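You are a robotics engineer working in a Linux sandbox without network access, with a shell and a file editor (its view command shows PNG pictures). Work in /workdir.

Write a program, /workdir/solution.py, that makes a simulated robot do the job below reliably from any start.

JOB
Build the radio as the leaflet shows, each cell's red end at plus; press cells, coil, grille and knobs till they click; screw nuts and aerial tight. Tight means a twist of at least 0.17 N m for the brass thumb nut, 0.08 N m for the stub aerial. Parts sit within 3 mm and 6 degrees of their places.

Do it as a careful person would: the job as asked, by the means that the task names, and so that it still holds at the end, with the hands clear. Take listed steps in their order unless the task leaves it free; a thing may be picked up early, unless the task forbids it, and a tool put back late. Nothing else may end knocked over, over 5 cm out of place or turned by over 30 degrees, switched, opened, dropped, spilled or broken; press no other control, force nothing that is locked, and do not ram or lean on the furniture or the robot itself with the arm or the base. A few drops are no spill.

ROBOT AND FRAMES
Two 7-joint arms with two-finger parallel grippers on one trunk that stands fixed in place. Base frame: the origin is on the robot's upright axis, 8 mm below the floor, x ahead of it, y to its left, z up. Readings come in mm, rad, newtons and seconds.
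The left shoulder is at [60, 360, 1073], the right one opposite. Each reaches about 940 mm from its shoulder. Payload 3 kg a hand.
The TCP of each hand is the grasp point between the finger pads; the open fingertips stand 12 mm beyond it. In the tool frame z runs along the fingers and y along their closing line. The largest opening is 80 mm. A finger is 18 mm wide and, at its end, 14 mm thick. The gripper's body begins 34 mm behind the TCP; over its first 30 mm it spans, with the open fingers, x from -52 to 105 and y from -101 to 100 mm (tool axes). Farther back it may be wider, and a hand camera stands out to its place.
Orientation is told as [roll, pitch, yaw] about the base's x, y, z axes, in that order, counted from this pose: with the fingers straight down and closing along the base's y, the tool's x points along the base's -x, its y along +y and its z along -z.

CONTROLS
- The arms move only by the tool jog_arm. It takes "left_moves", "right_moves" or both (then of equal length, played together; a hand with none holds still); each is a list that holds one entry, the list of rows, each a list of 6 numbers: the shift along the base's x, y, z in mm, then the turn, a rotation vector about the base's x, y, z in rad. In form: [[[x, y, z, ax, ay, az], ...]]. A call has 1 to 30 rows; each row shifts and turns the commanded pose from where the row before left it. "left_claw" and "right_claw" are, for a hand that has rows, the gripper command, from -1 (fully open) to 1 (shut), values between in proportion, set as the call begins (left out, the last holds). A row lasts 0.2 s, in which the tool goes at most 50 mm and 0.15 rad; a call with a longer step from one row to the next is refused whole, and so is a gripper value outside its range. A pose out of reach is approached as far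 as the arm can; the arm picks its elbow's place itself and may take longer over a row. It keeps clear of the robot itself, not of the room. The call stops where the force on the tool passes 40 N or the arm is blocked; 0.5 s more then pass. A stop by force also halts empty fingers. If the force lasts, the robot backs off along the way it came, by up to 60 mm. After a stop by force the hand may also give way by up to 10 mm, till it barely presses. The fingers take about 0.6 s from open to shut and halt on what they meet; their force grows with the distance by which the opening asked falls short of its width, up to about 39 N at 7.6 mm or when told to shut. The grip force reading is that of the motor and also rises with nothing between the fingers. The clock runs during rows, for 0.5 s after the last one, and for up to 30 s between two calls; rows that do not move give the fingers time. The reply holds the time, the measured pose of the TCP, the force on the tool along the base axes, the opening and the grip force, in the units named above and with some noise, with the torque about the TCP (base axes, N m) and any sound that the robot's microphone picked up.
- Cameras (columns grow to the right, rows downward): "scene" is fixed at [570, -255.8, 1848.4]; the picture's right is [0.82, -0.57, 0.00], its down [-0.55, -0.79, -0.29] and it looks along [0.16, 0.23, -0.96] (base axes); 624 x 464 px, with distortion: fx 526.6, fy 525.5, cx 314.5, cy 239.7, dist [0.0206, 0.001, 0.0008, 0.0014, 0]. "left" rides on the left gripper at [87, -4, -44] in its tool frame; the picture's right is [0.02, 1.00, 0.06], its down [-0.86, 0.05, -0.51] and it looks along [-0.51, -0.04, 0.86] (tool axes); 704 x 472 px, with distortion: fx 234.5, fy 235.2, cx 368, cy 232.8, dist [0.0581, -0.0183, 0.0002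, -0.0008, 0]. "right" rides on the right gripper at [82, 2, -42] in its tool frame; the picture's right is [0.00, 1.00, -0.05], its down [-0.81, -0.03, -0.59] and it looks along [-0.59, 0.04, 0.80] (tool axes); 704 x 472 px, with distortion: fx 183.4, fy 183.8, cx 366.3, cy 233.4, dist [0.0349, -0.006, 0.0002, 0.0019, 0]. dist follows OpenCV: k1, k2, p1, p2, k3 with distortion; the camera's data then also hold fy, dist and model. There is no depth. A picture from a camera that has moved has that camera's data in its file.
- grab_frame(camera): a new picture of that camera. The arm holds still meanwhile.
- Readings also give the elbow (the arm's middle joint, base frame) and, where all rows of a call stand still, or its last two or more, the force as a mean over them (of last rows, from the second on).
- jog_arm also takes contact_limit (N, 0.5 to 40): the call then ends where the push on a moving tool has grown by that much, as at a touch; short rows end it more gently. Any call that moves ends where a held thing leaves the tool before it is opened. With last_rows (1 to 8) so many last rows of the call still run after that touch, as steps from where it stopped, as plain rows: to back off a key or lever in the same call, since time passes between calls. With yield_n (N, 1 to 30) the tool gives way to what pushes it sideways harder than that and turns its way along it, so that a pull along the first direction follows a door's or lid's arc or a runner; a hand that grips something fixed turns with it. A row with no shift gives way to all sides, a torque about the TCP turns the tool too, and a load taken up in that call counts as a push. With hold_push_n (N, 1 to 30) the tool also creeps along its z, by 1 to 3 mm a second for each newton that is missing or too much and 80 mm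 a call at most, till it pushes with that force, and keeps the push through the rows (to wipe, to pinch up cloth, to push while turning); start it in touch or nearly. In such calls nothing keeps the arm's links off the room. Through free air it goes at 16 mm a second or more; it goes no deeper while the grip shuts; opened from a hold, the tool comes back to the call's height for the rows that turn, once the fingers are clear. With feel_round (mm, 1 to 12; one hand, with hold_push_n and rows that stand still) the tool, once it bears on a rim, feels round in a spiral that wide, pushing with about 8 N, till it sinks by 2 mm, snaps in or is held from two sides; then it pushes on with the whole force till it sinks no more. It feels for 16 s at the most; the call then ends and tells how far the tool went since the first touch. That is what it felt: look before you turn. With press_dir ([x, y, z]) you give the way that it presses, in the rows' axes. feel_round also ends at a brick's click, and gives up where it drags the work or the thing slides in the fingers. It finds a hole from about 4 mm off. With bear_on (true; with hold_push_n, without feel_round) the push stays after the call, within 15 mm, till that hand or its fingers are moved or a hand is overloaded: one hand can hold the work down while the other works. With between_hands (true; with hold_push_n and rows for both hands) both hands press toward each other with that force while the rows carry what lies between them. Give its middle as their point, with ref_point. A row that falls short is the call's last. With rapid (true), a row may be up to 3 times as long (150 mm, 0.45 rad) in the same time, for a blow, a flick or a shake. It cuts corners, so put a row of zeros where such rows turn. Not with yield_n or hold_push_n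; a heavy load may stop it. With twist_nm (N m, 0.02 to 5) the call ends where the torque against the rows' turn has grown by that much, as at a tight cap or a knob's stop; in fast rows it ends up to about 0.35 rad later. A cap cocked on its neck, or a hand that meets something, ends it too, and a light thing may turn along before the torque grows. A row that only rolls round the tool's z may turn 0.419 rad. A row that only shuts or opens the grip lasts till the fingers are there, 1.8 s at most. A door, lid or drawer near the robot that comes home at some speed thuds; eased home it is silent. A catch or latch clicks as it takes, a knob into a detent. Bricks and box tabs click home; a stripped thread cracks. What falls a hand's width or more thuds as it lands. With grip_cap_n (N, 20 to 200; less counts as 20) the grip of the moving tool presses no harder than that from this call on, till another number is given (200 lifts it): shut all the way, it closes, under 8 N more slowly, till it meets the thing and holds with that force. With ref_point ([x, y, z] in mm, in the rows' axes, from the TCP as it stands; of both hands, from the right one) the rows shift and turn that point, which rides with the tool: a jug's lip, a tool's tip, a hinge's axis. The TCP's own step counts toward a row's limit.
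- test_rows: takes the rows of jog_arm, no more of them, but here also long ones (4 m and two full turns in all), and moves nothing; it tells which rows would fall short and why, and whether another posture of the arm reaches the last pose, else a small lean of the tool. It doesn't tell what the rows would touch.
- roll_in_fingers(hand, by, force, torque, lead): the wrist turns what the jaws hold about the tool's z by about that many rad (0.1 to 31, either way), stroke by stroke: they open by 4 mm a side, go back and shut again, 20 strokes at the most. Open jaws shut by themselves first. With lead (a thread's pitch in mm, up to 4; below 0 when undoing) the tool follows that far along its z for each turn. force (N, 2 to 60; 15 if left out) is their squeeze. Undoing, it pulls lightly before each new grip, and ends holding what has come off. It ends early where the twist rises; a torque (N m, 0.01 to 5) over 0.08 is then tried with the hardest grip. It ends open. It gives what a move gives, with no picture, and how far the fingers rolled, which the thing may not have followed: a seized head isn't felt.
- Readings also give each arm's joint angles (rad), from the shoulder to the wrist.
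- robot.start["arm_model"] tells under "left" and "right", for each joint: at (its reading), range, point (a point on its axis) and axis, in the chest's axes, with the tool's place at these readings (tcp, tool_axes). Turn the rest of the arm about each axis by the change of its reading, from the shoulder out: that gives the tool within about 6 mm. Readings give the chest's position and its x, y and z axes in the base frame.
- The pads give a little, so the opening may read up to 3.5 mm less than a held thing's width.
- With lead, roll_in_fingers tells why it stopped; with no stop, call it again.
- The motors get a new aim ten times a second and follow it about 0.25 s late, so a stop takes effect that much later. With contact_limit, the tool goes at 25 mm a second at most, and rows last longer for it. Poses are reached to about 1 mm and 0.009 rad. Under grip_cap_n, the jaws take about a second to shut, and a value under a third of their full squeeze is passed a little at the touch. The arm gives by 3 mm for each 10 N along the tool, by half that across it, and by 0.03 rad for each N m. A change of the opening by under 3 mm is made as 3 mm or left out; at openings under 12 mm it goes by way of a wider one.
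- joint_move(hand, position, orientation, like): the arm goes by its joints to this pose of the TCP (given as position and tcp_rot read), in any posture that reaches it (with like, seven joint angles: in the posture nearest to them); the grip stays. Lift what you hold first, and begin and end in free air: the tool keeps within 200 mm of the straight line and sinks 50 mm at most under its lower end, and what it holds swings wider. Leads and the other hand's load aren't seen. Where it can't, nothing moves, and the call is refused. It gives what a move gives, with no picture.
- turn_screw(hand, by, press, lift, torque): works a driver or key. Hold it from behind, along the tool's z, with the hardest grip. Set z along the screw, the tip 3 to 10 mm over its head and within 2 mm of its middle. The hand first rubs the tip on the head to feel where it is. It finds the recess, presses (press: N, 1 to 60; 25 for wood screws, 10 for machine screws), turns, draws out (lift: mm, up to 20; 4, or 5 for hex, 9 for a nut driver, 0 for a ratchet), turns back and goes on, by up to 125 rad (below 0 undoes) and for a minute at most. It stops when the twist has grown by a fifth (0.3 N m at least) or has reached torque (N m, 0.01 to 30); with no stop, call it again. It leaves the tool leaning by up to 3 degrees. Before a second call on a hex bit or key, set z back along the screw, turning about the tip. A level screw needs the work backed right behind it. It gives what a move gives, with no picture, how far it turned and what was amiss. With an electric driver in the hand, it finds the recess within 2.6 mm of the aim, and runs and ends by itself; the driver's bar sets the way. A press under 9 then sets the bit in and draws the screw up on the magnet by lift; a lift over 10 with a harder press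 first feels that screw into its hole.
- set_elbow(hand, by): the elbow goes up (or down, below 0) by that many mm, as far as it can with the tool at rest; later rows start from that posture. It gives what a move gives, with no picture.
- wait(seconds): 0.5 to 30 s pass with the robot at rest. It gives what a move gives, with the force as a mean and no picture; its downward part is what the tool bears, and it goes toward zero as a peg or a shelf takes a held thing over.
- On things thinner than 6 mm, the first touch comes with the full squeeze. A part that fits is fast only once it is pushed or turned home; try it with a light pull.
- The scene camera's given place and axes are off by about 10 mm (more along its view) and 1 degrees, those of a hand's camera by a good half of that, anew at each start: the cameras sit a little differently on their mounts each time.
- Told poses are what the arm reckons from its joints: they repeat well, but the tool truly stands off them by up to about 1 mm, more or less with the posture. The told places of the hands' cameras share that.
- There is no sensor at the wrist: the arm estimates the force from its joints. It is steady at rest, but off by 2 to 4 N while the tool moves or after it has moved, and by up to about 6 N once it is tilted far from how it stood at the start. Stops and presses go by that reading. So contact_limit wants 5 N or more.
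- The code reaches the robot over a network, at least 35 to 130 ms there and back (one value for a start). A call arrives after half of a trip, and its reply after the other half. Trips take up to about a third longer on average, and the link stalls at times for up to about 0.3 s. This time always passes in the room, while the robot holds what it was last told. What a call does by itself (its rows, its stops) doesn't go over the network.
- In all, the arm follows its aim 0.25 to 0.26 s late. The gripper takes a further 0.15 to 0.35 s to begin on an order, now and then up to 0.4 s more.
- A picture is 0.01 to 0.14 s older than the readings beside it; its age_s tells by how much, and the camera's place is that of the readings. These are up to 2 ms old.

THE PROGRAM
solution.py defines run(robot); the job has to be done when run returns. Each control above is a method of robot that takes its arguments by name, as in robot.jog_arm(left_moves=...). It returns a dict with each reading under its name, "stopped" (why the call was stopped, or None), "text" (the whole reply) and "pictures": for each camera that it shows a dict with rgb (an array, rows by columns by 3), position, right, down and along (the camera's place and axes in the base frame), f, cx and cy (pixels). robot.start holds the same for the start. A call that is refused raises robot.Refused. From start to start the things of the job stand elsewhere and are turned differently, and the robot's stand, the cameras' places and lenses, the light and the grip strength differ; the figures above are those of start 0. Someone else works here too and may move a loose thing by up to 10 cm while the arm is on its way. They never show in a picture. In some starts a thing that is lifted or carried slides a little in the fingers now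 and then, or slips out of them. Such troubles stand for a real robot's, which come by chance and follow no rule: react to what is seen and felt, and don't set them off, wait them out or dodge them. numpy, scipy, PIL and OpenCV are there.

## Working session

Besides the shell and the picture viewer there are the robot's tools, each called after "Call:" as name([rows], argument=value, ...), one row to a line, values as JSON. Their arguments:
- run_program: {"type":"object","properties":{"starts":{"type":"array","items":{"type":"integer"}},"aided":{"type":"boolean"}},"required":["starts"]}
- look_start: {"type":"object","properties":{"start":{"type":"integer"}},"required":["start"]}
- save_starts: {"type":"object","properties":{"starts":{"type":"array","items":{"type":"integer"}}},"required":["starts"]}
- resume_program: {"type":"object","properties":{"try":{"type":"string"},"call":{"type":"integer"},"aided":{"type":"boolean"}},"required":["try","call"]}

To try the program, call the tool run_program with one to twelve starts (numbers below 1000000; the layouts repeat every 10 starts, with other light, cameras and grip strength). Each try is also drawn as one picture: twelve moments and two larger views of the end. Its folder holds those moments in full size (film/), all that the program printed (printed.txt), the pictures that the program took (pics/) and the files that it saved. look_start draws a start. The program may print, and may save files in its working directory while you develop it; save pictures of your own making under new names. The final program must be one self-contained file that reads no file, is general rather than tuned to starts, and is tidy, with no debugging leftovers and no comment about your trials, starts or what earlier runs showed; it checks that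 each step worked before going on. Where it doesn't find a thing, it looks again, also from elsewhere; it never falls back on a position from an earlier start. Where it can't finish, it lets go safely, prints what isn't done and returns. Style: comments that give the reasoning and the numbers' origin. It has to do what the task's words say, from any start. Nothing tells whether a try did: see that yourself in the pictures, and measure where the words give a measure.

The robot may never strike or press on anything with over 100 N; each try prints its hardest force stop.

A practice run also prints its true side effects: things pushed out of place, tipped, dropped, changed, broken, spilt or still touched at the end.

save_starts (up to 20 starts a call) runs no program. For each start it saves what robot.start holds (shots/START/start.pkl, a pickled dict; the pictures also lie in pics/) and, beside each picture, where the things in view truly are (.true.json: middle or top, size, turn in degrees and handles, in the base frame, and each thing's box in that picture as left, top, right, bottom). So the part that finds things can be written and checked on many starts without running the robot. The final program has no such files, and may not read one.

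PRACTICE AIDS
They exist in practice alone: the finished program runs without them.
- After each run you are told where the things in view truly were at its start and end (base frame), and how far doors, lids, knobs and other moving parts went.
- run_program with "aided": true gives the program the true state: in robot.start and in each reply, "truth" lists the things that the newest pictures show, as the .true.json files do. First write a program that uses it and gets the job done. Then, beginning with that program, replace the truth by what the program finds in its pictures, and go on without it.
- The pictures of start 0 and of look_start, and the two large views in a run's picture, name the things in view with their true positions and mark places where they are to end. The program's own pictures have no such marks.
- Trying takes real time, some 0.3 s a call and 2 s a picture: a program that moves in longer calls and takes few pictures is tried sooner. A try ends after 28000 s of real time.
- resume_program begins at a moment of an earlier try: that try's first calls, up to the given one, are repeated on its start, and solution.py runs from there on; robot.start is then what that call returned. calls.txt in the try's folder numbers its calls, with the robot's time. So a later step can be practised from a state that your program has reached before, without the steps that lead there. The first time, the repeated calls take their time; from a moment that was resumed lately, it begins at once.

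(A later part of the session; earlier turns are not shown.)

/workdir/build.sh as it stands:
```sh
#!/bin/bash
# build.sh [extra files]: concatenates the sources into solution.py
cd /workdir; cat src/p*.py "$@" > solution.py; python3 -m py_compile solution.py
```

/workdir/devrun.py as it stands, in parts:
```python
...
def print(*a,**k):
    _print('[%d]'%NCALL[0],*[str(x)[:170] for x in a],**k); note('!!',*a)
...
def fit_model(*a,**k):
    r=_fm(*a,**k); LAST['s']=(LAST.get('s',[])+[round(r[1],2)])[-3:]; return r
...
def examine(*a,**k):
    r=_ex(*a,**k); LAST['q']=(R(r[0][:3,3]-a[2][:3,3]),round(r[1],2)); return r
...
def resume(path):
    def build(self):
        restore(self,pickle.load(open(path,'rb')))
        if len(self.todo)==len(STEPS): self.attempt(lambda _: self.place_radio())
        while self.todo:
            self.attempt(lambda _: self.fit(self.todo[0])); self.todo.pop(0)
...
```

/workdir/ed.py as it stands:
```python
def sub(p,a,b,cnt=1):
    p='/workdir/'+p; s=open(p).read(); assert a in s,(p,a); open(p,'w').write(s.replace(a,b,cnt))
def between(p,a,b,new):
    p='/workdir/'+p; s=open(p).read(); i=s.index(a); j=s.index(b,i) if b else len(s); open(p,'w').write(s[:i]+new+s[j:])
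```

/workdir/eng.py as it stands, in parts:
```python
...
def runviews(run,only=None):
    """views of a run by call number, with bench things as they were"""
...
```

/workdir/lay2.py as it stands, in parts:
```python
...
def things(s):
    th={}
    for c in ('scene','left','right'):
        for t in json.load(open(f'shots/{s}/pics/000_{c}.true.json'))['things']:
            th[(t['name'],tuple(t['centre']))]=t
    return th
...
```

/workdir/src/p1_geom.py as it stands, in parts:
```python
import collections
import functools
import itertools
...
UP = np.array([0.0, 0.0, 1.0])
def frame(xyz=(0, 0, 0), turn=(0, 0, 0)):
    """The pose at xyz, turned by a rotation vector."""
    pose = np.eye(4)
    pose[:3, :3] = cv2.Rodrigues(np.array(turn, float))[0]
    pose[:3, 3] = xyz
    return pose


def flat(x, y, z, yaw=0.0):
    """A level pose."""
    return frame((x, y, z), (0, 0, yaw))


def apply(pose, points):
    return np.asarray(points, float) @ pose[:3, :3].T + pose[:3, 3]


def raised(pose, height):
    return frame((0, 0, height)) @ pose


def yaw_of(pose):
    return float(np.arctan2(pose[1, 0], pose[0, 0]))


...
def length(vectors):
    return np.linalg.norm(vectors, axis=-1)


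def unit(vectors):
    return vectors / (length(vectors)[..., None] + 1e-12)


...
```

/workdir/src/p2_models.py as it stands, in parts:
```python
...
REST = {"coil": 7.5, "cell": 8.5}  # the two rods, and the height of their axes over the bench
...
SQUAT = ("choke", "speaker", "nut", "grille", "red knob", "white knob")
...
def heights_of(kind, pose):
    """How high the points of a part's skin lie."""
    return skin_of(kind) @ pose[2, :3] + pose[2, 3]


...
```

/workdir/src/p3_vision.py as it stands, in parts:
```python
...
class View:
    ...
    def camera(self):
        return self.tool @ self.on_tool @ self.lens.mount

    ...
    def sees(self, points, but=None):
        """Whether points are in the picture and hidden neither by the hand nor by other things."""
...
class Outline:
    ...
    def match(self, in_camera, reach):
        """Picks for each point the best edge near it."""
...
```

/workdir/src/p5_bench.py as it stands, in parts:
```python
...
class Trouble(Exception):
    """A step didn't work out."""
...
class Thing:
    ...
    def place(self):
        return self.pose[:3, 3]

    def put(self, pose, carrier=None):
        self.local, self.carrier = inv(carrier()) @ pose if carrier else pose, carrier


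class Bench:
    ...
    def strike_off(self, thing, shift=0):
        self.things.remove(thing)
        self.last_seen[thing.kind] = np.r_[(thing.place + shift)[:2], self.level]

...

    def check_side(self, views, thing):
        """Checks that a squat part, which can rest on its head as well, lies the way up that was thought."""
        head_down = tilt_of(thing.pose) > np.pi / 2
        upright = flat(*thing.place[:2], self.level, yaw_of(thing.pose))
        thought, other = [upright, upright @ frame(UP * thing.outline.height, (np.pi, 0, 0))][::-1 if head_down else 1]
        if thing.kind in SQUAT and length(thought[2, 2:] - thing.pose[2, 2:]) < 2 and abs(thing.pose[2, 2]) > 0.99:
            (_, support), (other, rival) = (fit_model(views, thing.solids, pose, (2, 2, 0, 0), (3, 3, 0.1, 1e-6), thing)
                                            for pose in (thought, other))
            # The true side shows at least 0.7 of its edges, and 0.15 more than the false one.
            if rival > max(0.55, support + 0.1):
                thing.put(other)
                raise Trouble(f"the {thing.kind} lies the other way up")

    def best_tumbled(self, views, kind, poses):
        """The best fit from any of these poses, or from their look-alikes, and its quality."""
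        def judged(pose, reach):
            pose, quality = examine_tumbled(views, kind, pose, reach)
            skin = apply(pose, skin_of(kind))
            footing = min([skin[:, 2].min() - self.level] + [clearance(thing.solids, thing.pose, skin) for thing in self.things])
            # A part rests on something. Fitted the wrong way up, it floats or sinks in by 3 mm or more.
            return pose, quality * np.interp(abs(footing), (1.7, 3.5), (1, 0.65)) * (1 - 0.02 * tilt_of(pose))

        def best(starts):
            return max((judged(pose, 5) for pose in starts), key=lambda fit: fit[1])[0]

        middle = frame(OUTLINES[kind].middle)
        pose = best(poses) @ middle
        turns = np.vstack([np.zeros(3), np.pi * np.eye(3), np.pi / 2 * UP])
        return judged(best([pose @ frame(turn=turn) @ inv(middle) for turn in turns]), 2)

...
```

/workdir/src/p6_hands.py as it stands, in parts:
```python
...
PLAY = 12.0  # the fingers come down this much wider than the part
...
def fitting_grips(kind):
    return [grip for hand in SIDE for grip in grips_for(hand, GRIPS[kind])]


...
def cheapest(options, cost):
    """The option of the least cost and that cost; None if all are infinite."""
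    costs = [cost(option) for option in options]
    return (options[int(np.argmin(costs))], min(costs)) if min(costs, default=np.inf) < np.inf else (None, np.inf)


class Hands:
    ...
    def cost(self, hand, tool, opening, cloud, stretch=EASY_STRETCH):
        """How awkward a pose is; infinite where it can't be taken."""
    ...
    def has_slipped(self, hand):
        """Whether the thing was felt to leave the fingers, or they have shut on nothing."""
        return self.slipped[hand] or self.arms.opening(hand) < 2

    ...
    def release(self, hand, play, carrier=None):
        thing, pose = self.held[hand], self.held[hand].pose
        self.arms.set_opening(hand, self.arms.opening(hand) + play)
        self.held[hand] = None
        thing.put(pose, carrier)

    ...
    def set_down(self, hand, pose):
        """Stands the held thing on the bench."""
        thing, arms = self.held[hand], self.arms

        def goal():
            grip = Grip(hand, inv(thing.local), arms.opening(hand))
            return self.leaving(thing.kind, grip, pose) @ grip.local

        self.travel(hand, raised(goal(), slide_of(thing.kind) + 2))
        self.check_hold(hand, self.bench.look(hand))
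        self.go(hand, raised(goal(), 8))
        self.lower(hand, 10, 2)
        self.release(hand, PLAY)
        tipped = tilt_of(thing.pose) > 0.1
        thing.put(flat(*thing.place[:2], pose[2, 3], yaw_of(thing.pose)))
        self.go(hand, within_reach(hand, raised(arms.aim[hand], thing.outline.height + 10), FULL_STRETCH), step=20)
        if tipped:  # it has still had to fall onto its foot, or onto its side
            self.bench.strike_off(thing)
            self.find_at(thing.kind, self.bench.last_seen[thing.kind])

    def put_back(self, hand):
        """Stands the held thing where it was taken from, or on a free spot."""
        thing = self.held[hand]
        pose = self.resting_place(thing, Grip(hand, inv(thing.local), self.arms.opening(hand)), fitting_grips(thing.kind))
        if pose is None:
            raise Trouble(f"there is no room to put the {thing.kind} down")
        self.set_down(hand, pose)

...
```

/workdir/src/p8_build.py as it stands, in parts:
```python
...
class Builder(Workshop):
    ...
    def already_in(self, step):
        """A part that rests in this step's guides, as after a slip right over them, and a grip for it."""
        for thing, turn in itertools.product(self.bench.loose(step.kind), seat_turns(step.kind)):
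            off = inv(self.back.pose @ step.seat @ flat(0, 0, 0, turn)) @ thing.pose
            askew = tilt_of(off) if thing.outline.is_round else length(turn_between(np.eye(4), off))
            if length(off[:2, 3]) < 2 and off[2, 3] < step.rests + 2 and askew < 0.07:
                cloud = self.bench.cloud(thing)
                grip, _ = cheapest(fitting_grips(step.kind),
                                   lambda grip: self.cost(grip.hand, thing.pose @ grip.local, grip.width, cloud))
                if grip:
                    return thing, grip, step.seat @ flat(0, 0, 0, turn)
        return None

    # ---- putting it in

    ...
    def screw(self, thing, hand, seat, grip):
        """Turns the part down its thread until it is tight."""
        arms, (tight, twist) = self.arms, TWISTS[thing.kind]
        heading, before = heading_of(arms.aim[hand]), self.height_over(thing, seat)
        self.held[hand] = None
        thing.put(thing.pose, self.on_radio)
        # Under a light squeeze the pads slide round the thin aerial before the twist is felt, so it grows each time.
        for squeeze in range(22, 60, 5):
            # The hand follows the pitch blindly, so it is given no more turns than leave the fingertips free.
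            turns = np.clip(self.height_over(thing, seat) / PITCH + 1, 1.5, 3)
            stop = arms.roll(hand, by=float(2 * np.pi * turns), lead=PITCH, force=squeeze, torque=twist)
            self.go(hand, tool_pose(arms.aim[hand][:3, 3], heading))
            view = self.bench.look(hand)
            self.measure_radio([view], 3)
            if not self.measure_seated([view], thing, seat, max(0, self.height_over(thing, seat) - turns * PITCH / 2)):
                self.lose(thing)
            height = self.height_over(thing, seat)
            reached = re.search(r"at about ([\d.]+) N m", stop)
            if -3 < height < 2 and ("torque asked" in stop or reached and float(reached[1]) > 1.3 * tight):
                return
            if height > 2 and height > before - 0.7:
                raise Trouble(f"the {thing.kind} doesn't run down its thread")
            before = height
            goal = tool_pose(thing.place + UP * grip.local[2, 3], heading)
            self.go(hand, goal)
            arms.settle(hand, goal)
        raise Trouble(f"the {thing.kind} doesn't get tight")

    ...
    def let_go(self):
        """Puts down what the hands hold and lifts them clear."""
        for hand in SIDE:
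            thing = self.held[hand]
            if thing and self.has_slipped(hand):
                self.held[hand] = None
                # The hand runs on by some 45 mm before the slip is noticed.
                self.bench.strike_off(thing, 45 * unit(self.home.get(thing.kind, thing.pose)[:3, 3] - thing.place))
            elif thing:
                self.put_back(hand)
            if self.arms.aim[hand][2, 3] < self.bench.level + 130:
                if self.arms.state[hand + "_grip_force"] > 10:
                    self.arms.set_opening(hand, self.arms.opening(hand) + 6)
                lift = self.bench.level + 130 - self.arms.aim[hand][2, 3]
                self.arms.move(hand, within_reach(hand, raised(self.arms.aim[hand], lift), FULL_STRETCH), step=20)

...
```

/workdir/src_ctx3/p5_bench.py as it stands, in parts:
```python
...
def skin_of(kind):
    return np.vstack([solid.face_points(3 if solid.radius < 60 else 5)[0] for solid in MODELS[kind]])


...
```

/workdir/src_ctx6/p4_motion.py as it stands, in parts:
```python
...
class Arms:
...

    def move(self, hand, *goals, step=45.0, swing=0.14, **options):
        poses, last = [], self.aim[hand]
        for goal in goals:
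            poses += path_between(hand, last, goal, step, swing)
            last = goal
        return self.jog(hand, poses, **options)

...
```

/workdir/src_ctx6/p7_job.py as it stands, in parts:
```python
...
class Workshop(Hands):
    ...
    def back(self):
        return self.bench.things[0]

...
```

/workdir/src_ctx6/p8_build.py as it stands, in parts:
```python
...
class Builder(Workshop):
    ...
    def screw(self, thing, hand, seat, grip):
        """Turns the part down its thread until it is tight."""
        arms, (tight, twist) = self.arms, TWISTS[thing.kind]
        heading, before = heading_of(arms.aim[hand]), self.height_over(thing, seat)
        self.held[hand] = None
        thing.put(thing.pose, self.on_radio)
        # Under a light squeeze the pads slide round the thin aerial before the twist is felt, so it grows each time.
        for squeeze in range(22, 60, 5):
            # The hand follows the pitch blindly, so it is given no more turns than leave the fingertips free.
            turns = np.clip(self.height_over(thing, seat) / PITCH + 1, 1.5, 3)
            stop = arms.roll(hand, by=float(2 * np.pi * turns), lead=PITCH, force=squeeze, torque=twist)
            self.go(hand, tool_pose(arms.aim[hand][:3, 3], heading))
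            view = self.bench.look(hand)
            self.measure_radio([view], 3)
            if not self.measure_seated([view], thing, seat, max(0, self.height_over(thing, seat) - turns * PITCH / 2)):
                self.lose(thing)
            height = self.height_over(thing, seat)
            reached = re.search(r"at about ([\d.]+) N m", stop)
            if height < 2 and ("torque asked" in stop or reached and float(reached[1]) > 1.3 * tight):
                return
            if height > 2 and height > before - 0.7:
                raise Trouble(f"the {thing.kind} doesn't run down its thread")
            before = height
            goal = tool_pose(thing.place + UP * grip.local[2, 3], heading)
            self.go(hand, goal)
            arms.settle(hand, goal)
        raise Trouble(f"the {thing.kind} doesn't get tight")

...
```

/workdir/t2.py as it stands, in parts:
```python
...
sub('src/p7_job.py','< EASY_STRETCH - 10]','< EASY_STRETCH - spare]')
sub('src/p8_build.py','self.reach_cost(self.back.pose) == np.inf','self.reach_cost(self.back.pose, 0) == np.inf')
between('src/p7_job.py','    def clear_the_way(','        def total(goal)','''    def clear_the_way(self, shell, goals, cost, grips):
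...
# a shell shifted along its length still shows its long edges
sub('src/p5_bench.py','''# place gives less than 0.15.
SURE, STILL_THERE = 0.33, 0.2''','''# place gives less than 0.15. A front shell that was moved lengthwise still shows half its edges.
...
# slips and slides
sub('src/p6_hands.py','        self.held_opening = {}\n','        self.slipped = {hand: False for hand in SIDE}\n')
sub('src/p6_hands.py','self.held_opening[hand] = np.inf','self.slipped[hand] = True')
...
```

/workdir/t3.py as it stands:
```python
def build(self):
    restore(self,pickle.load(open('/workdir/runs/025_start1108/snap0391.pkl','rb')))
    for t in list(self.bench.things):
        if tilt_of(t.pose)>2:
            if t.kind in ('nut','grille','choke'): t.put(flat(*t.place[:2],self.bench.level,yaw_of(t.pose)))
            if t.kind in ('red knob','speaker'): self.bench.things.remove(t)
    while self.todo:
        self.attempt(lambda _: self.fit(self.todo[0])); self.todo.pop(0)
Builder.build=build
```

```bash
cd /workdir && grep "#" runs/026_start1108/log.txt | grep -v -E "\] (height|radio|hold|refit (coil|cell|green|blue|front))" | cut -c1-150 | awk -F'[][]' '$2<1000' | head -90
```

```text
   # [391] STEP coil cpu 0
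   # [391] SHIFT white knob [553.0, 105.0, 745.0]
   # [391] take white knob right [553.0, 105.0, 745.0] lean -0.04 3.1 [0.0, -0.0, 4.0]
   # [397] refit white knob [-0.4, -0.4, -0.0] 0.72 at [552.9, 104.4, 744.8] tilt 3.13
   # [400] refit white knob [-0.1, 0.1, 0.1] 0.59 at [552.8, 104.5, 744.9] tilt 3.14
   # [400] refit white knob [-0.0, -0.1, 0.1] 0.66 at [552.8, 104.4, 745.0] tilt 3.14
   # [400] side white knob [0.73, 0.41]
   # [405] took 31.5 30.9
   # [405] TURN OVER white knob
   # [426] turned [557.0, 44.0, 727.0] ([1.0, 0.5, 0.6], 0.66, 'at', [661.4, -16.0, 926.1], 'tilt', 1.37)
   # [426] shifted to [557.0, 44.0, 727.0]
   # [426] take coil left [578.0, -125.0, 734.0] lean -0.0 -0.0 [0.0, 0.0, 6.5]
   # [437] took 15.3 14.6
   # [448] INSERTED coil calls 11
   # [454] STEP cell cpu 3
   # [454] take cell left [641.0, 305.0, 735.0] lean -0.0 -0.0 [0.0, 0.0, 5.5]
   # [466] took 17.3 16.5
   # [479] INSERTED cell calls 13
   # [485] STEP cell cpu 4
   # [485] take cell left [516.0, 265.0, 735.0] lean -0.0 -0.0 [0.0, 0.0, 5.5]
   # [496] took 17.3 16.5
   # [509] INSERTED cell calls 13
   # [515] STEP choke cpu 5
   # [515] SHIFT choke [660.0, 196.0, 727.0]
   # [515] take choke left [660.0, 196.0, 727.0] lean -0.0 -0.0 [0.0, 0.0, 16.0]
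   # [519] refit choke [0.1, -1.4, -0.1] 0.36
   # [522] refit choke [0.0, 0.7, 2.7] 0.36
   # [522] refit choke [-0.0, 1.0, 0.8] 0.37
   # [522] side choke [0.72, 0.74]
   # [527] took 24 24.0
   # [536] shifted to [541.0, 210.0, 727.0]
   # [536] take choke right [541.0, 210.0, 727.0] lean -0.0 -0.0 [4.0, 0.0, 26.0]
   # [542] refit choke [-0.2, 1.3, 0.4] 0.26
   # [545] refit choke [0.0, 0.1, 1.6] 0.27
   # [545] refit choke [0.1, -1.1, 0.8] 0.31
   # [545] side choke [0.55, 0.62]
   # [551] took 24 23.5
   # [576] INSERTED choke calls 25
   # [580] seated choke [-0.0, -0.3, 3.3] 0.52
   # [580] !! Trying again: the choke isn't where it was.
   # [601] refit white knob [8.6, -0.2, 0.1] 0.13
   # [601] REVIEW missing ['choke', 'speaker'] new [('red knob', 570, 44), ('white knob', 519, 41)]
   # [613] FIND choke [728.0, -72.0, 727.0] True 0.8 at [728.9, -71.1, 757.3] tilt 3.09
   # [626] FIND speaker [575.0, -190.0, 727.0] True 0.73 at [571.0, -195.9, 755.5] tilt 3.13
   # [640] FIND red knob [570.0, 44.0, 727.0] True 0.8 at [568.8, 44.0, 744.2] tilt 3.12
   # [653] FIND white knob [520.0, 42.0, 727.0] True 0.83 at [521.0, 40.9, 744.6] tilt 3.12
   # [653] STEP choke cpu 28
   # [653] SHIFT choke [729.0, -71.0, 757.0]
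   # [653] take choke right [729.0, -71.0, 757.0] lean -0.03 3.1 [7.0, 0.1, 3.0]
   # [659] refit choke [0.1, 0.1, -0.8] 0.75 at [729.1, -71.0, 756.6] tilt 3.1
   # [662] refit choke [-0.3, -0.3, 0.6] 0.57 at [728.8, -71.3, 757.1] tilt 3.09
   # [662] refit choke [-0.0, -0.3, 0.3] 0.63 at [728.8, -71.7, 757.4] tilt 3.09
   # [662] side choke [0.57, 0.63]
   # [666] took 24 23.6
   # [666] TURN OVER choke
   # [688] turned [540.0, 212.0, 730.0] ([0.3, 0.1, -0.4], 0.76, 'at', [660.0, -25.3, 920.6], 'tilt', 1.35)
   # [688] shifted to [540.0, 212.0, 730.0]
   # [688] SHIFT speaker [571.0, -196.0, 756.0]
   # [688] take speaker right [571.0, -196.0, 756.0] lean -0.03 3.1 [0.0, -0.1, 0.0]
   # [694] refit speaker [-0.5, -0.3, 0.3] 0.78 at [570.4, -196.1, 755.8] tilt 3.11
   # [697] refit speaker [0.6, 0.3, -0.6] 0.73 at [571.0, -195.9, 755.2] tilt 3.12
   # [697] refit speaker [-0.3, -0.1, 0.1] 0.77 at [570.8, -196.0, 755.3] tilt 3.12
   # [697] side speaker [0.78, 0.15]
   # [702] took 27 27.0
   # [702] TURN OVER speaker
   # [724] turned [569.0, -91.0, 727.0] ([0.2, 0.2, 0.3], 0.87, 'at', [660.6, -27.6, 921.5], 'tilt', 1.37)
   # [724] shifted to [569.0, -91.0, 727.0]
   # [724] SHIFT red knob [569.0, 44.0, 744.0]
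   # [724] take red knob right [569.0, 44.0, 744.0] lean -0.02 3.1 [-0.1, -0.0, 4.0]
   # [729] refit red knob [-0.3, 0.0, 0.2] 0.66 at [568.5, 44.1, 744.4] tilt 3.13
   # [732] refit red knob [-0.1, -0.2, 0.2] 0.71 at [568.4, 43.8, 744.6] tilt 3.13
   # [732] refit red knob [0.2, 0.0, 0.2] 0.71 at [568.6, 43.9, 744.8] tilt 3.13
   # [732] side red knob [0.82, 0.39]
   # [739] took 23.5 23.0
   # [739] TURN OVER red knob
   # [760] turned [554.0, 105.0, 727.0] ([0.1, 0.3, -0.2], 0.75, 'at', [660.3, -15.8, 924.3], 'tilt', 1.35)
   # [760] shifted to [554.0, 105.0, 727.0]
   # [760] SHIFT white knob [521.0, 41.0, 745.0]
   # [760] take white knob right [521.0, 41.0, 745.0] lean -0.02 3.1 [-0.0, 0.1, 4.0]
   # [765] refit white knob [0.1, 0.1, 0.1] 0.58 at [521.1, 41.1, 744.7] tilt 3.13
   # [768] refit white knob [-0.2, -0.1, 0.1] 0.42 at [520.9, 41.0, 744.8] tilt 3.14
   # [768] refit white knob [0.2, -0.1, 0.2] 0.49 at [521.2, 40.9, 744.9] tilt 3.14
   # [768] side white knob [0.69, 0.31]
   # [772] took 31.5 31.3
   # [772] TURN OVER white knob
   # [793] turned [570.0, 45.0, 727.0] ([0.3, 0.6, 0.5], 0.64, 'at', [660.8, -15.2, 924.2], 'tilt', 1.35)
   # [793] shifted to [570.0, 45.0, 727.0]
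   # [793] take choke right [540.0, 212.0, 730.0] lean -0.0 -0.0 [4.0, 0.0, 26.0]
   # [799] refit choke [-0.0, -1.4, -0.2] 0.8
   # [802] refit choke [-0.3, 0.4, -2.0] 0.78
```

```bash
cd /workdir && awk '/STEP nut/{n++} n>=2' runs/026_start1108/log.txt | grep -E "#|roll" | cut -c1-330 | sed -E 's/rpy.*op / /' | head -80
```

```text
   # [994] STEP nut cpu 47
   # [994] take nut right [586.0, -15.0, 727.0] lean -0.0 -0.0 [0.0, 0.0, 15.0]
   # [999] refit nut [-1.8, -0.2, -0.4] 0.72
   # [1002] refit nut [-0.5, 0.1, -1.4] 0.59
   # [1002] refit nut [1.7, 0.3, -1.4] 0.67
   # [1002] side nut [0.66, 0.74]
   # [1007] took 25 23.6
   # [1012] hold [0.1, 0.0, -0.1] [-0.001, 0.001, 0.0] [0.71, 0.71, 0.7]
   # [1012] radio [-0.6, -0.9, -0.3] 0.92
   # [1020] height nut [0.8, -0.2, 2.2]
   # [1020] INSERTED nut calls 13
1021 roll right  {'by': 18.85, 'lead': 1.0, 'force': 22, 'torque': 0.3} -> 1821.8 j[0.5, 1.1, -0.2] [771.0, -75.4, 787.1]  35.7 g 0.1 fingers rolled: 18.326 | strokes: 7
   # [1024] radio [0.1, 0.1, 0.3] 0.87
   # [1024] seated nut [-0.7, 0.3, -1.2] 0.62
   # [1024] height nut [-0.7, 0.3, -1.2]
1031 roll right  {'by': 9.42, 'lead': 1.0, 'force': 27, 'torque': 0.3} -> 1874.2 j[0.2, 1.1, 0.2] [771.1, -75.4, 784.7]  38.1 g 0.0 fingers rolled: 9.425 | strokes: 5
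   # [1034] radio [-0.0, -0.3, 0.1] 0.84
   # [1034] seated nut [-0.6, 0.4, -2.8] 0.63
   # [1034] height nut [-0.6, 0.4, -2.8]
1036 roll right  {'by': 9.42, 'lead': 1.0, 'force': 32, 'torque': 0.3} -> 1916.5 j[0.2, 1.1, 0.2] [769.4, -76.2, 784.2]  37.6 g 0.2 fingers rolled: 9.425 | strokes: 5
   # [1039] radio [-0.9, -0.2, 0.0] 0.85
   # [1039] seated nut [-0.5, 0.4, -4.3] 0.68
   # [1039] height nut [-0.5, 0.4, -4.3]
1046 roll right  {'by': 9.42, 'lead': 1.0, 'force': 37, 'torque': 0.3} -> 1939.0 j[0.2, 1.1, 0.2] [768.1, -74.9, 784.1]  35.5 g 0.0 fingers rolled: 0.785 | strokes: 2 | stopped: the twist at the wrist rose to the torque asked for
   # [1049] radio [-1.0, -0.3, -0.3] 0.8
   # [1049] seated nut [-0.4, 0.5, -4.2] 0.61
   # [1049] height nut [-0.4, 0.5, -4.2]
1056 roll right  {'by': 9.42, 'lead': 1.0, 'force': 42, 'torque': 0.3} -> 1958.3 j[0.2, 1.1, 0.2] [768.3, -76.6, 784.1]  35.5 g 0.1 fingers rolled: 0.035 | strokes: 2 | stopped: the twist at the wrist rose to the torque asked for
   # [1059] radio [0.5, 0.1, 0.3] 0.85
   # [1059] seated nut [-0.4, 0.4, -4.4] 0.69
   # [1059] height nut [-0.4, 0.4, -4.4]
1066 roll right  {'by': 9.42, 'lead': 1.0, 'force': 47, 'torque': 0.3} -> 1978.9 j[0.3, 1.1, 0.2] [766.9, -75.7, 784.1]  35.5 g 0.0 fingers rolled: 0.297 | strokes: 2 | stopped: the twist at the wrist rose to the torque asked for
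   # [1069] radio [-1.3, 0.6, -0.1] 0.84
   # [1069] seated nut [-0.4, 0.3, -4.3] 0.65
   # [1069] height nut [-0.4, 0.3, -4.3]
1072 roll right  {'by': 9.42, 'lead': 1.0, 'force': 52, 'torque': 0.3} -> 1996.2 j[0.3, 1.1, 0.2] [766.7, -75.5, 784.1]  37.6 g 0.1 fingers rolled: 0.297 | strokes: 2 | stopped: the twist at the wrist rose to the torque asked for
   # [1075] radio [-0.3, -0.0, -0.0] 0.83
   # [1075] seated nut [-0.4, 0.3, -4.3] 0.66
1082 roll right  {'by': 9.42, 'lead': 1.0, 'force': 57, 'torque': 0.3} -> 2017.5 j[0.3, 1.1, 0.2] [766.1, -76.2, 784.0]  37.6 g 0.1 fingers rolled: 0.314 | strokes: 2 | stopped: the twist at the wrist rose to the torque asked for
   # [1085] radio [-0.4, -0.1, 0.1] 0.86
   # [1085] seated nut [-0.4, 0.4, -4.3] 0.67
   # [1087] !! Trying again: the nut doesn't get tight.
   # [1108] radio [0.4, 0.9, -0.7] 0.88
   # [1108] REVIEW missing [] new []
   # [1108] STEP nut cpu 50
   # [1108] SHIFT nut [766.0, -75.0, 767.0]
   # [1108] take nut right [766.0, -75.0, 767.0] lean -0.0 -0.0 [-0.0, 0.0, 19.0]
   # [1112] refit nut [0.0, -0.4, -0.2] 0.73 at [765.8, -75.8, 767.2] tilt 0.02
   # [1115] refit nut [0.1, -0.1, 0.4] 0.59 at [765.9, -75.9, 767.6] tilt 0.01
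   # [1115] refit nut [-0.0, -0.4, 0.2] 0.76 at [765.9, -76.3, 767.8] tilt 0.01
   # [1115] side nut [0.69, 0.8]
   # [1119] took 25 24.0
   # [1122] !! Trying again: the right arm was stopped: stopped in row 1 (right hand): the force on the tool passed its limit at 90 N (the readings are from after the stop); the commanded pose is now the measured one.
   # [1123] !! Trying again: the right arm was stopped: stopped in row 1 (right hand): the force on the tool passed its limit at 51 N (the readings are from after the stop); the commanded pose is now the measured one.
   # [1124] !! Trying again: the right arm was stopped: stopped in row 1 (right hand): the force on the tool passed its limit at 49 N (the readings are from after the stop); the commanded pose is now the measured one.
   # [1125] !! Trying again: the right arm was stopped: stopped in row 1 (right hand): the force on the tool passed its limit at 49 N (the readings are from after the stop); the commanded pose is now the measured one.
   # [1126] !! Trying again: the right arm was stopped: stopped in row 1 (right hand): the force on the tool passed its limit at 49 N (the readings are from after the stop); the commanded pose is now the measured one.
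   # [1127] !! Trying again: the right arm was stopped: stopped in row 1 (right hand): the force on the tool passed its limit at 47 N (the readings are from after the stop); the commanded pose is now the measured one.
   # [1127] !! Given up: no attempt worked.
   # [1128] !! Given up: the right arm was stopped: stopped in row 1 (right hand): the force on the tool passed its limit at 43 N (the readings are from after the stop); the commanded pose is now the measured one.
   # [1129] !! Given up: the right arm was stopped: stopped in row 13 (right hand): the held thing left the tool; the commanded pose is now the measured one.
   # [1129] !! Not fitted: nut, grille, red knob, white knob, aerial
```

```bash
cd /workdir && grep -E "^11(18|19|2[0-9]) " runs/026_start1108/log.txt | cut -c1-250; grep -E "^42[0-6] " runs/026_start1108/log.txt | cut -c1-230
```

```text
1118 jog_ right 5r [-0.05, 0.02, -19.31, 0.0, 0.0, 0.0] {'contact_limit': 7} -> 2073.2 j[0.2, 1.1, 0.3] [765.5, -75.9, 787.1] rpy [0.0, -0.007, 1.232] F [-0.9, 0.6, 2.3] op 36.6 g 0.1 
1119 jog_ right 1r [0.0, 0.0, 0.0, 0.0, 0.0, 0.0] {'right_claw': 1.0} -> 2074.4 j[0.2, 1.1, 0.3] [765.5, -76.1, 787.0] rpy [0.0, -0.007, 1.232] F [-0.4, -0.5, 2.4] op 24.0 g 34.8 
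1120 jog_ right 1r [0.0, 0.0, 36.53, 0.0, -0.0, -0.0]  -> 2075.4 j[0.2, 1.0, 0.3] [764.4, -76.2, 820.7] rpy [-0.002, -0.004, 1.23] F [-1.0, 1.7, -8.4] op 24.1 g 34.8 
1121 jog_ right 4r [-0.78, -73.26, -26.4, -0.01, 0.0, 0.0]  -> 2076.7 j[0.1, 1.0, 0.3] [764.9, -149.0, 797.2] rpy [-0.004, -0.002, 1.229] F [-1.4, 2.2, -3.5] op 24.0 g 34.7 
1122 jog_ right 1r [0.0, 0.0, -34.4, 0.0, 0.0, 0.0]  -> 2077.7 j[0.1, 1.0, 0.3] [766.5, -150.0, 788.8] rpy [-0.005, 0.0, 1.231] F [-1.2, 1.1, -2.8] op 23.8 g 34.5 stops so far: 1, the hardest at 90 N | stopped in row 1 (right hand): the force on the 
1123 jog_ right 1r [-1.46, 0.22, -26.31, 0.0, 0.0, -0.0]  -> 2078.7 j[0.1, 1.0, 0.3] [766.9, -149.9, 788.7] rpy [-0.007, -0.003, 1.234] F [-5.3, -0.8, 0.6] op 23.8 g 34.8 stops so far: 2, the hardest at 90 N | stopped in row 1 (right hand): the force
1124 jog_ right 1r [-1.86, 0.12, -26.21, -0.0, 0.01, -0.0]  -> 2079.8 j[0.1, 1.0, 0.3] [768.0, -149.4, 788.8] rpy [-0.005, -0.002, 1.236] F [-4.8, -0.1, -0.6] op 23.8 g 34.8 stops so far: 3, the hardest at 90 N | stopped in row 1 (right hand): the fo
1125 jog_ right 1r [-2.96, -0.38, -26.31, -0.0, 0.01, -0.0]  -> 2080.8 j[0.1, 1.0, 0.3] [768.5, -149.1, 788.8] rpy [-0.007, -0.009, 1.237] F [-5.8, 0.0, -0.1] op 23.8 g 34.7 stops so far: 4, the hardest at 90 N | stopped in row 1 (right hand): the fo
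1126 jog_ right 1r [-3.46, -0.68, -26.31, -0.01, 0.01, -0.0]  -> 2082.0 j[0.1, 1.0, 0.3] [769.3, -148.8, 788.7] rpy [-0.007, -0.004, 1.239] F [-4.5, 0.2, 1.3] op 23.8 g 34.4 stops so far: 5, the hardest at 90 N | stopped in row 1 (right hand): the fo
1127 jog_ right 1r [-4.26, -0.98, -26.21, -0.0, 0.01, -0.0]  -> 2083.1 j[0.1, 1.0, 0.3] [770.2, -148.6, 788.8] rpy [-0.005, -0.009, 1.241] F [-2.7, -0.6, -0.4] op 23.8 g 34.9 stops so far: 6, the hardest at 90 N | stopped in row 1 (right hand): the f
1128 jog_ right 1r [-5.16, -1.18, -26.31, -0.01, 0.01, -0.0]  -> 2084.2 j[0.1, 1.0, 0.3] [770.7, -148.3, 788.8] rpy [-0.007, -0.007, 1.243] F [-5.0, 0.2, 1.3] op 23.8 g 35.9 stops so far: 7, the hardest at 90 N | stopped in row 1 (right hand): the fo
1129 jog_ right 22r [-170.73, -451.7, 191.12, 0.0, 0.01, -1.24]  -> 2087.3 j[-0.2, 0.4, 0.1] [677.3, -395.0, 891.4] rpy [-0.007, -0.007, 0.562] F [-0.2, 0.2, -0.1] op 0.0 g 27.2 stops so far: 7, the hardest at 90 N | stopped in row 13 (right hand): t
420 jog_ left 9r [-103.65, 45.01, -167.64, 0.0, -0.0, 0.0]  -> 693.8 j[0.7, 0.7, -0.2] [557.5, 44.0, 760.2] rpy [-0.003, 0.005, 0.004] F [0.3, -0.1, 3.7] op 30.8 g 35.0 
421 jog_ left 1r [0.0, 0.0, 0.0, 0.0, 0.0, 0.0]  -> 694.6 j[0.7, 0.7, -0.2] [557.5, 44.0, 760.2] rpy [-0.003, 0.005, 0.004] F [0.3, -0.5, 3.7] op 30.8 g 34.6 
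422 grab left   -> 
423 jog_ left 1r [0.07, -0.0, -9.41, -0.0, 0.0, -0.0]  -> 695.5 j[0.7, 0.7, -0.2] [558.6, 43.5, 760.3] rpy [-0.005, 0.0, 0.005] F [-3.3, 3.1, 22.6] op 30.8 g 35.1 
424 jog_ left 5r [0.0, 0.0, -10.0, 0.0, 0.0, 0.0] {'contact_limit': 6} -> 696.9 j[0.7, 0.7, -0.2] [558.6, 44.1, 757.6] rpy [-0.002, 0.007, 0.003] F [-0.2, 0.4, -1.0] op 30.4 g 33.7 stopped in row 4 (left hand): the force on the to
425 jog_ left 1r [0.0, 0.0, 0.0, 0.0, 0.0, 0.0] {'left_claw': -0.06} -> 698.1 j[0.7, 0.7, -0.2] [557.4, 45.0, 757.7] rpy [-0.003, 0.007, 0.003] F [0.1, -1.5, -1.5] op 42.5 g 0.1 
426 jog_ left 2r [0.0, 0.0, 28.0, 0.0, 0.0, -0.0]  -> 699.1 j[0.8, 0.6, -0.2] [557.3, 45.0, 784.9] rpy [-0.003, 0.007, 0.003] F [1.5, 0.3, 0.8] op 42.5 g 0.1 
```

View /workdir/runs/026_start1108/film.png

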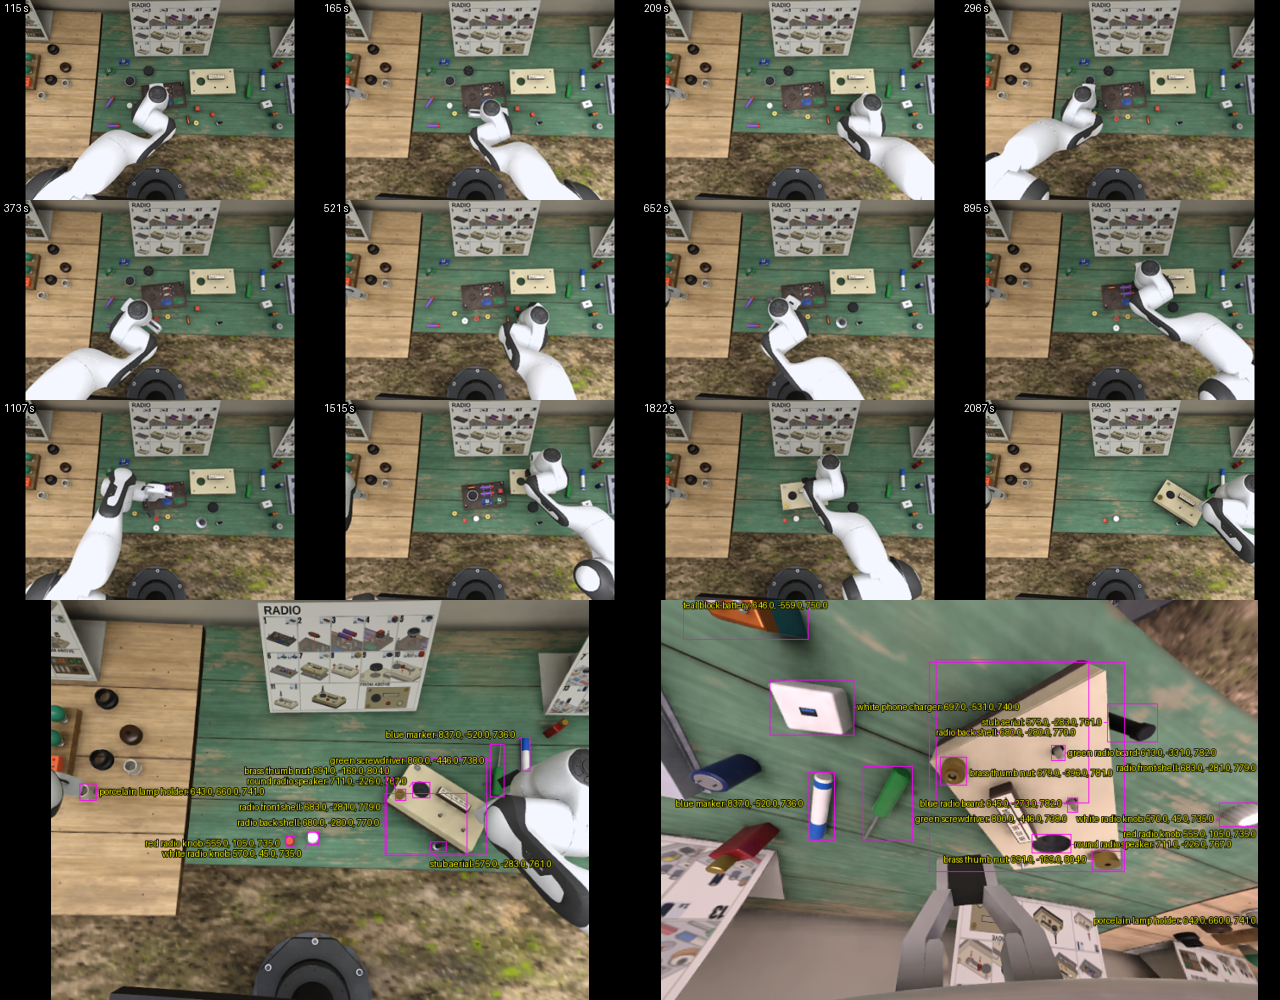

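```bash
cd /workdir && python3 - <<'E'
from ed import *
between('src/p5_bench.py','    def check_side','    def best_tumbled','''    def check_side(self, views, thing):
        """Checks that a squat part on the bench, which can rest on its head too, lies the way up that was thought."""
        if thing.kind in SQUAT and abs(thing.pose[2, 2]) > 0.99 and heights_of(thing.kind, thing.pose).min() < self.level + 3:
            upright = flat(*thing.place[:2], self.level, yaw_of(thing.pose))
            fits = [fit_model(views, thing.solids, pose, (4, 4, 0, 0), (4, 4, 0.1, 1e-6), thing)
                    for pose in (upright, upright @ frame(UP * thing.outline.height, (np.pi, 0, 0)))]
            (_, support), (other, rival) = fits if thing.pose[2, 2] > 0 else fits[::-1]
            # The true side shows about 0.7 of its edges, and at least 0.15 more than the false one.
            if rival > max(0.55, support + 0.1):
                thing.put(other)
                raise Trouble(f"the {thing.kind} lies the other way up")

''')
sub('src/p4_motion.py','''    def move(self, hand, *goals, step=45.0, swing=0.14, **options):
''','''    def move(self, hand, *goals, step=25.0, swing=0.14, **options):
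        """Goes through the goals. At 25 mm a row, a blow would be stopped well under 100 N."""
''')
sub('src/p6_hands.py','thing.put(flat(*thing.place[:2], pose[2, 3], yaw_of(thing.pose)))','thing.put(flat(*thing.place[:2], self.bench.level + REST.get(thing.kind, 0), yaw_of(thing.pose)))')
sub('src/p8_build.py','if -3 < height < 2 and ("torque','if height < 2 and ("torque')
between('src/p8_build.py','''            if length(off[:2, 3]) < 2 and off''','''        return None

    # ---- putting''','''            # So far down a stud, a part is on the thread however it looks, and can't be lifted off.
            slack = 3 if step.finish == "screw" else 1
            if length(off[:2, 3]) < 2 * slack and off[2, 3] < step.rests + 2 and askew < 0.07 * slack:
                seat = step.seat @ flat(0, 0, 0, turn)
                pose, cloud = raised(self.back.pose @ seat, max(0, off[2, 3])), self.bench.cloud(thing)
                grip, _ = cheapest(fitting_grips(step.kind),
                                   lambda grip: self.cost(grip.hand, pose @ grip.local, grip.width, cloud))
                if not grip:
                    raise Trouble(f"no hand reaches the {step.kind} in its place")
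                thing.put(pose, self.on_radio)
                return thing, grip, seat
''')
between('src/p8_build.py','''            thing = self.held[hand]
            if thing and self.has_slipped''','''            if self.arms.aim[hand][2, 3] < self.bench.level + 130''','''            if self.held[hand] and not self.has_slipped(hand):
                with contextlib.suppress(Trouble):
                    self.put_back(hand)
            thing = self.held[hand]
            if thing:
                if not self.has_slipped(hand):  # it is left on whatever lies under it
                    depth = heights_of(thing.kind, thing.pose).min() - self.bench.level + 2
                    self.arms.move(hand, raised(self.arms.aim[hand], -depth), step=4, contact_limit=6)
                self.release(hand, PLAY)
                # The hand runs on by some 45 mm before a slip is noticed.
                self.bench.strike_off(thing, 45 * unit(self.home.get(thing.kind, thing.pose)[:3, 3] - thing.place))
''')
sub('src/p1_geom.py','import functools','import contextlib\nimport functools')
E
cat > glance1.py <<'E'
from eng import *; import sys,pickle,time
for d in sorted(glob.glob('runs/02[34]_*'))[int(sys.argv[1])::2]:
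    run=d[5:]; ns=[]; first=False; ev=[]
    for l in open(d+'/log.txt'):
        m=re.match(r'   # \[(\d+)\] (take|refit|REVIEW)(.*)',l)
        if not m: continue
        if m[2]=='take': first=True
        elif m[2]=='refit' and first: ns.append(int(m[1])); first=False
        elif m[2]=='REVIEW' and int(m[1])>60: ev.append((m[1],m[3].split('new')[1]))
    V=runviews(run,ns); out=[]; cnt=0; t0=time.time()
    for n,v in V.items():
        for t in v.things[1:]:
            if t.fitted or t.held: continue
            if length(t.place-v.camera[:3,3])<330 and v.sees(apply(t.pose,skin_of(t.kind)[::5]),t).mean()>.8:
                q=examine([v],t.kind,t.pose,4,t)[1]; cnt+=1
                if q<.22: out.append((n,t.kind,round(q,2)))
    print(run,cnt,round(time.time()-t0),out,'\n      ',ev)
E
(timeout 550 python3 -u glance1.py 0 > v/g0.txt &  timeout 550 python3 -u glance1.py 1 > v/g1.txt; wait); cat v/g0.txt v/g1.txt | tr -d "'" | cut -c1-420
```

```text
023_start3 64 2 [(267, cell, 0.12)] 
       [(181, " [(cell, 601, 297)]"), (229, " [(cell, 671, 224)]"), (287, " [(cell, 631, 317)]")]
023_start5 69 2 [(257, cell, 0.14)] 
       [(179, " [(cell, 657, 178)]"), (219, " [(cell, 674, 236)]"), (344, " [(speaker, 823, 62)]")]
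023_start7 65 2 [] 
       []
024_start1100 55 1 [] 
       [(218,  [])]
024_start1102 56 1 [] 
       [(514, " [(grille, 807, 167)]")]
024_start1104 64 1 [] 
       []
024_start1106 42 1 [] 
       [(307, " [(front, 799, -274)]")]
024_start1108 44 1 [] 
       []
024_start1111 45 1 [] 
       [(288, " [(front, 880, -190)]")]
023_start4 69 2 [] 
       []
023_start6 46 1 [] 
       [(139, " [(cell, 649, 256)]"), (445, " [(nut, 564, -31)]"), (529,  [])]
023_start9 48 1 [] 
       []
024_start1101 43 1 [] 
       []
024_start1103 57 1 [] 
       [(450, " [(nut, 814, -106)]")]
024_start1105 49 1 [] 
       [(372, " [(front, 924, -238)]")]
024_start1107 62 2 [(619, aerial, 0.21)] 
       [(96, " [(choke, 655, -150)]")]
024_start1109 25 1 [] 
       [(331,  []), (351,  []), (371,  []), (391,  []), (411,  []), (431,  [])]
024_start1112 50 1 [] 
       []
```

```bash
cd /workdir && sed -i 's/^    while self.todo:/    self.take_stock(0)\n    while self.todo:/' t3.py && ./build.sh devrun.py t3.py
```

```text
(no output)
```

Call:
resume_program(try="025_start1108", call=391)

```text
start 1108: the program ran to its end; ended at 2416 s after 925 calls; force stops 0; side effects: none; picture: runs/027_start1108/film.png
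truly, at the start (base frame, mm): radio back shell middle [708.0, 21.0, 755.0], turned -80.0 degrees; red choke middle [643.0, -170.0, 740.0], turned -92.0 degrees; round radio speaker middle [763.0, 207.0, 741.0], turned -92.0 degrees; blue radio board middle [880.0, 256.0, 751.0], turned -93.0 degrees; green radio board middle [816.0, 330.0, 751.0], turned -58.0 degrees; radio front shell middle [799.0, -242.0, 748.0], turned -84.0 degrees; copper aerial coil middle [577.0, -125.0, 734.0], turned -164.0 degrees; purple laptop cell middle [516.0, 265.0, 735.0], turned -85.0 degrees; purple laptop cell middle [641.0, 304.0, 735.0], turned -28.0 degrees; brass thumb nut middle [588.0, 163.0, 734.0], turned -69.0 degrees; brass thumb nut middle [566.0, -167.0, 734.0], turned -93.0 degrees; black speaker grille middle [837.0, 112.0, 734.0], turned -61.0 degrees; red radio knob middle [619.0, -253.0, 735.0], turned -101.0 degrees; white radio knob middle [629.0, 195.0, 735.0], turned -67.0 degrees; stub aerial middle [575.0, -283.0, 761.0], turned -117.0 degrees; green screwdriver middle [800.0, -446.0, 738.0], turned -6.0 degrees
truly, at the end (base frame, mm): radio back shell middle [699.0, 16.0, 755.0], turned -79.0 degrees; radio front shell middle [700.0, 17.0, 764.0], turned -79.0 degrees; brass thumb nut middle [628.0, 106.0, 779.0], turned -86.0 degrees; brass thumb nut middle [769.0, -74.0, 779.0], turned 163.0 degrees; black speaker grille middle [688.0, 78.0, 776.0], turned 55.0 degrees; red radio knob middle [666.0, -2.0, 781.0], turned 19.0 degrees; white radio knob middle [679.0, -68.0, 781.0], turned -148.0 degrees; stub aerial middle [730.0, 125.0, 808.0], turned -85.0 degrees; round silver motor middle [585.0, -581.0, 753.0], turned -135.0 degrees;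 teal block battery middle [646.0, -559.0, 750.0], turned -70.0 degrees; porcelain lamp holder middle [643.0, 660.0, 741.0], turned -134.0 degrees; white phone charger middle [697.0, -531.0, 740.0], turned -69.0 degrees; porcelain lamp holder middle [721.0, 550.0, 741.0], turned -94.0 degrees; black lamp collar middle [737.0, 638.0, 741.0], turned -106.0 degrees; tall blue capacitor middle [805.0, -600.0, 747.0], turned -91.0 degrees; brown switch dome middle [815.0, 574.0, 739.0], turned -74.0 degrees
[832] Trying again: the choke isn't where it was.
[1002] Trying again: the nut lies the other way up.
[1109] Trying again: the grille lies the other way up.
[1316] The radio is built.
```

```bash
cd /workdir && grep -E "# .*(choke|side )" runs/027_start1108/log.txt | grep -v height | cut -c1-130 | head -50
```

```text
   # [410] refit choke [0.4, 0.4, 0.9] 0.29
   # [447] side white knob [0.37, 0.72]
   # [482] side speaker [0.21, 0.78]
   # [519] side red knob [0.38, 0.82]
   # [629] STEP choke cpu 18
   # [629] SHIFT choke [660.0, 196.0, 728.0]
   # [629] take choke left [660.0, 196.0, 728.0] lean -0.0 -0.0 [0.0, 0.0, 16.0]
   # [633] refit choke [0.7, -0.4, -0.1] 0.32
   # [636] refit choke [-0.2, 0.5, 1.7] 0.27
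   # [636] refit choke [-1.0, -0.1, 0.8] 0.3
   # [636] side choke [0.53, 0.59]
   # [649] take choke right [540.0, 225.0, 727.0] lean -0.0 -0.0 [4.0, 0.0, 26.0]
   # [655] refit choke [0.0, 1.4, 0.3] 0.28
   # [658] refit choke [0.4, -0.6, 2.1] 0.32
   # [658] refit choke [-0.0, -0.8, 0.9] 0.32
   # [658] side choke [0.63, 0.65]
   # [718] INSERTED choke calls 56
   # [722] seated choke [-0.2, 0.3, 1.6] 0.55
   # [730] side speaker [0.9, 0.24]
   # [832] seated choke [-0.7, 0.2, 2.7] 0.59
   # [832] !! Trying again: the choke isn't where it was.
   # [852] REVIEW missing ['choke'] new []
   # [864] FIND choke [729.0, -72.0, 727.0] True 0.83 at [728.7, -72.0, 757.1] tilt 3.09
   # [864] STEP choke cpu 36
   # [864] SHIFT choke [729.0, -72.0, 757.0]
   # [864] take choke left [729.0, -72.0, 757.0] lean -0.3 2.9 [0.0, -7.4, -1.0]
   # [870] refit choke [0.0, -0.0, -0.0] 0.79 at [728.7, -72.0, 757.1] tilt 3.1
   # [873] refit choke [0.3, 0.2, 0.3] 0.77 at [729.0, -71.9, 757.4] tilt 3.13
   # [873] refit choke [-0.2, -0.0, -0.2] 0.77 at [728.9, -71.9, 757.3] tilt 3.13
   # [873] side choke [0.78, 0.78]
   # [878] TURN OVER choke
   # [899] take choke right [585.0, -89.0, 727.0] lean -0.0 -0.0 [4.0, 0.0, 26.0]
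   # [903] refit choke [-0.9, -0.9, -0.1] 0.81
   # [906] refit choke [-0.2, -0.0, 0.2] 0.72
   # [906] refit choke [0.0, -0.0, -0.0] 0.78
   # [906] side choke [0.79, 0.62]
   # [923] INSERTED choke calls 13
   # [927] seated choke [-0.2, -0.0, -0.8] 0.78
   # [933] seated choke [-0.3, 0.1, -0.1] 0.82
   # [967] side nut [0.86, 0.38]
   # [1029] side nut [0.36, 0.78]
   # [1066] side nut [0.79, 0.35]
   # [1136] side grille [0.43, 0.61]
   # [1170] side grille [0.81, 0.5]
   # [1200] side red knob [0.7, 0.45]
   # [1234] side white knob [0.75, 0.46]
```

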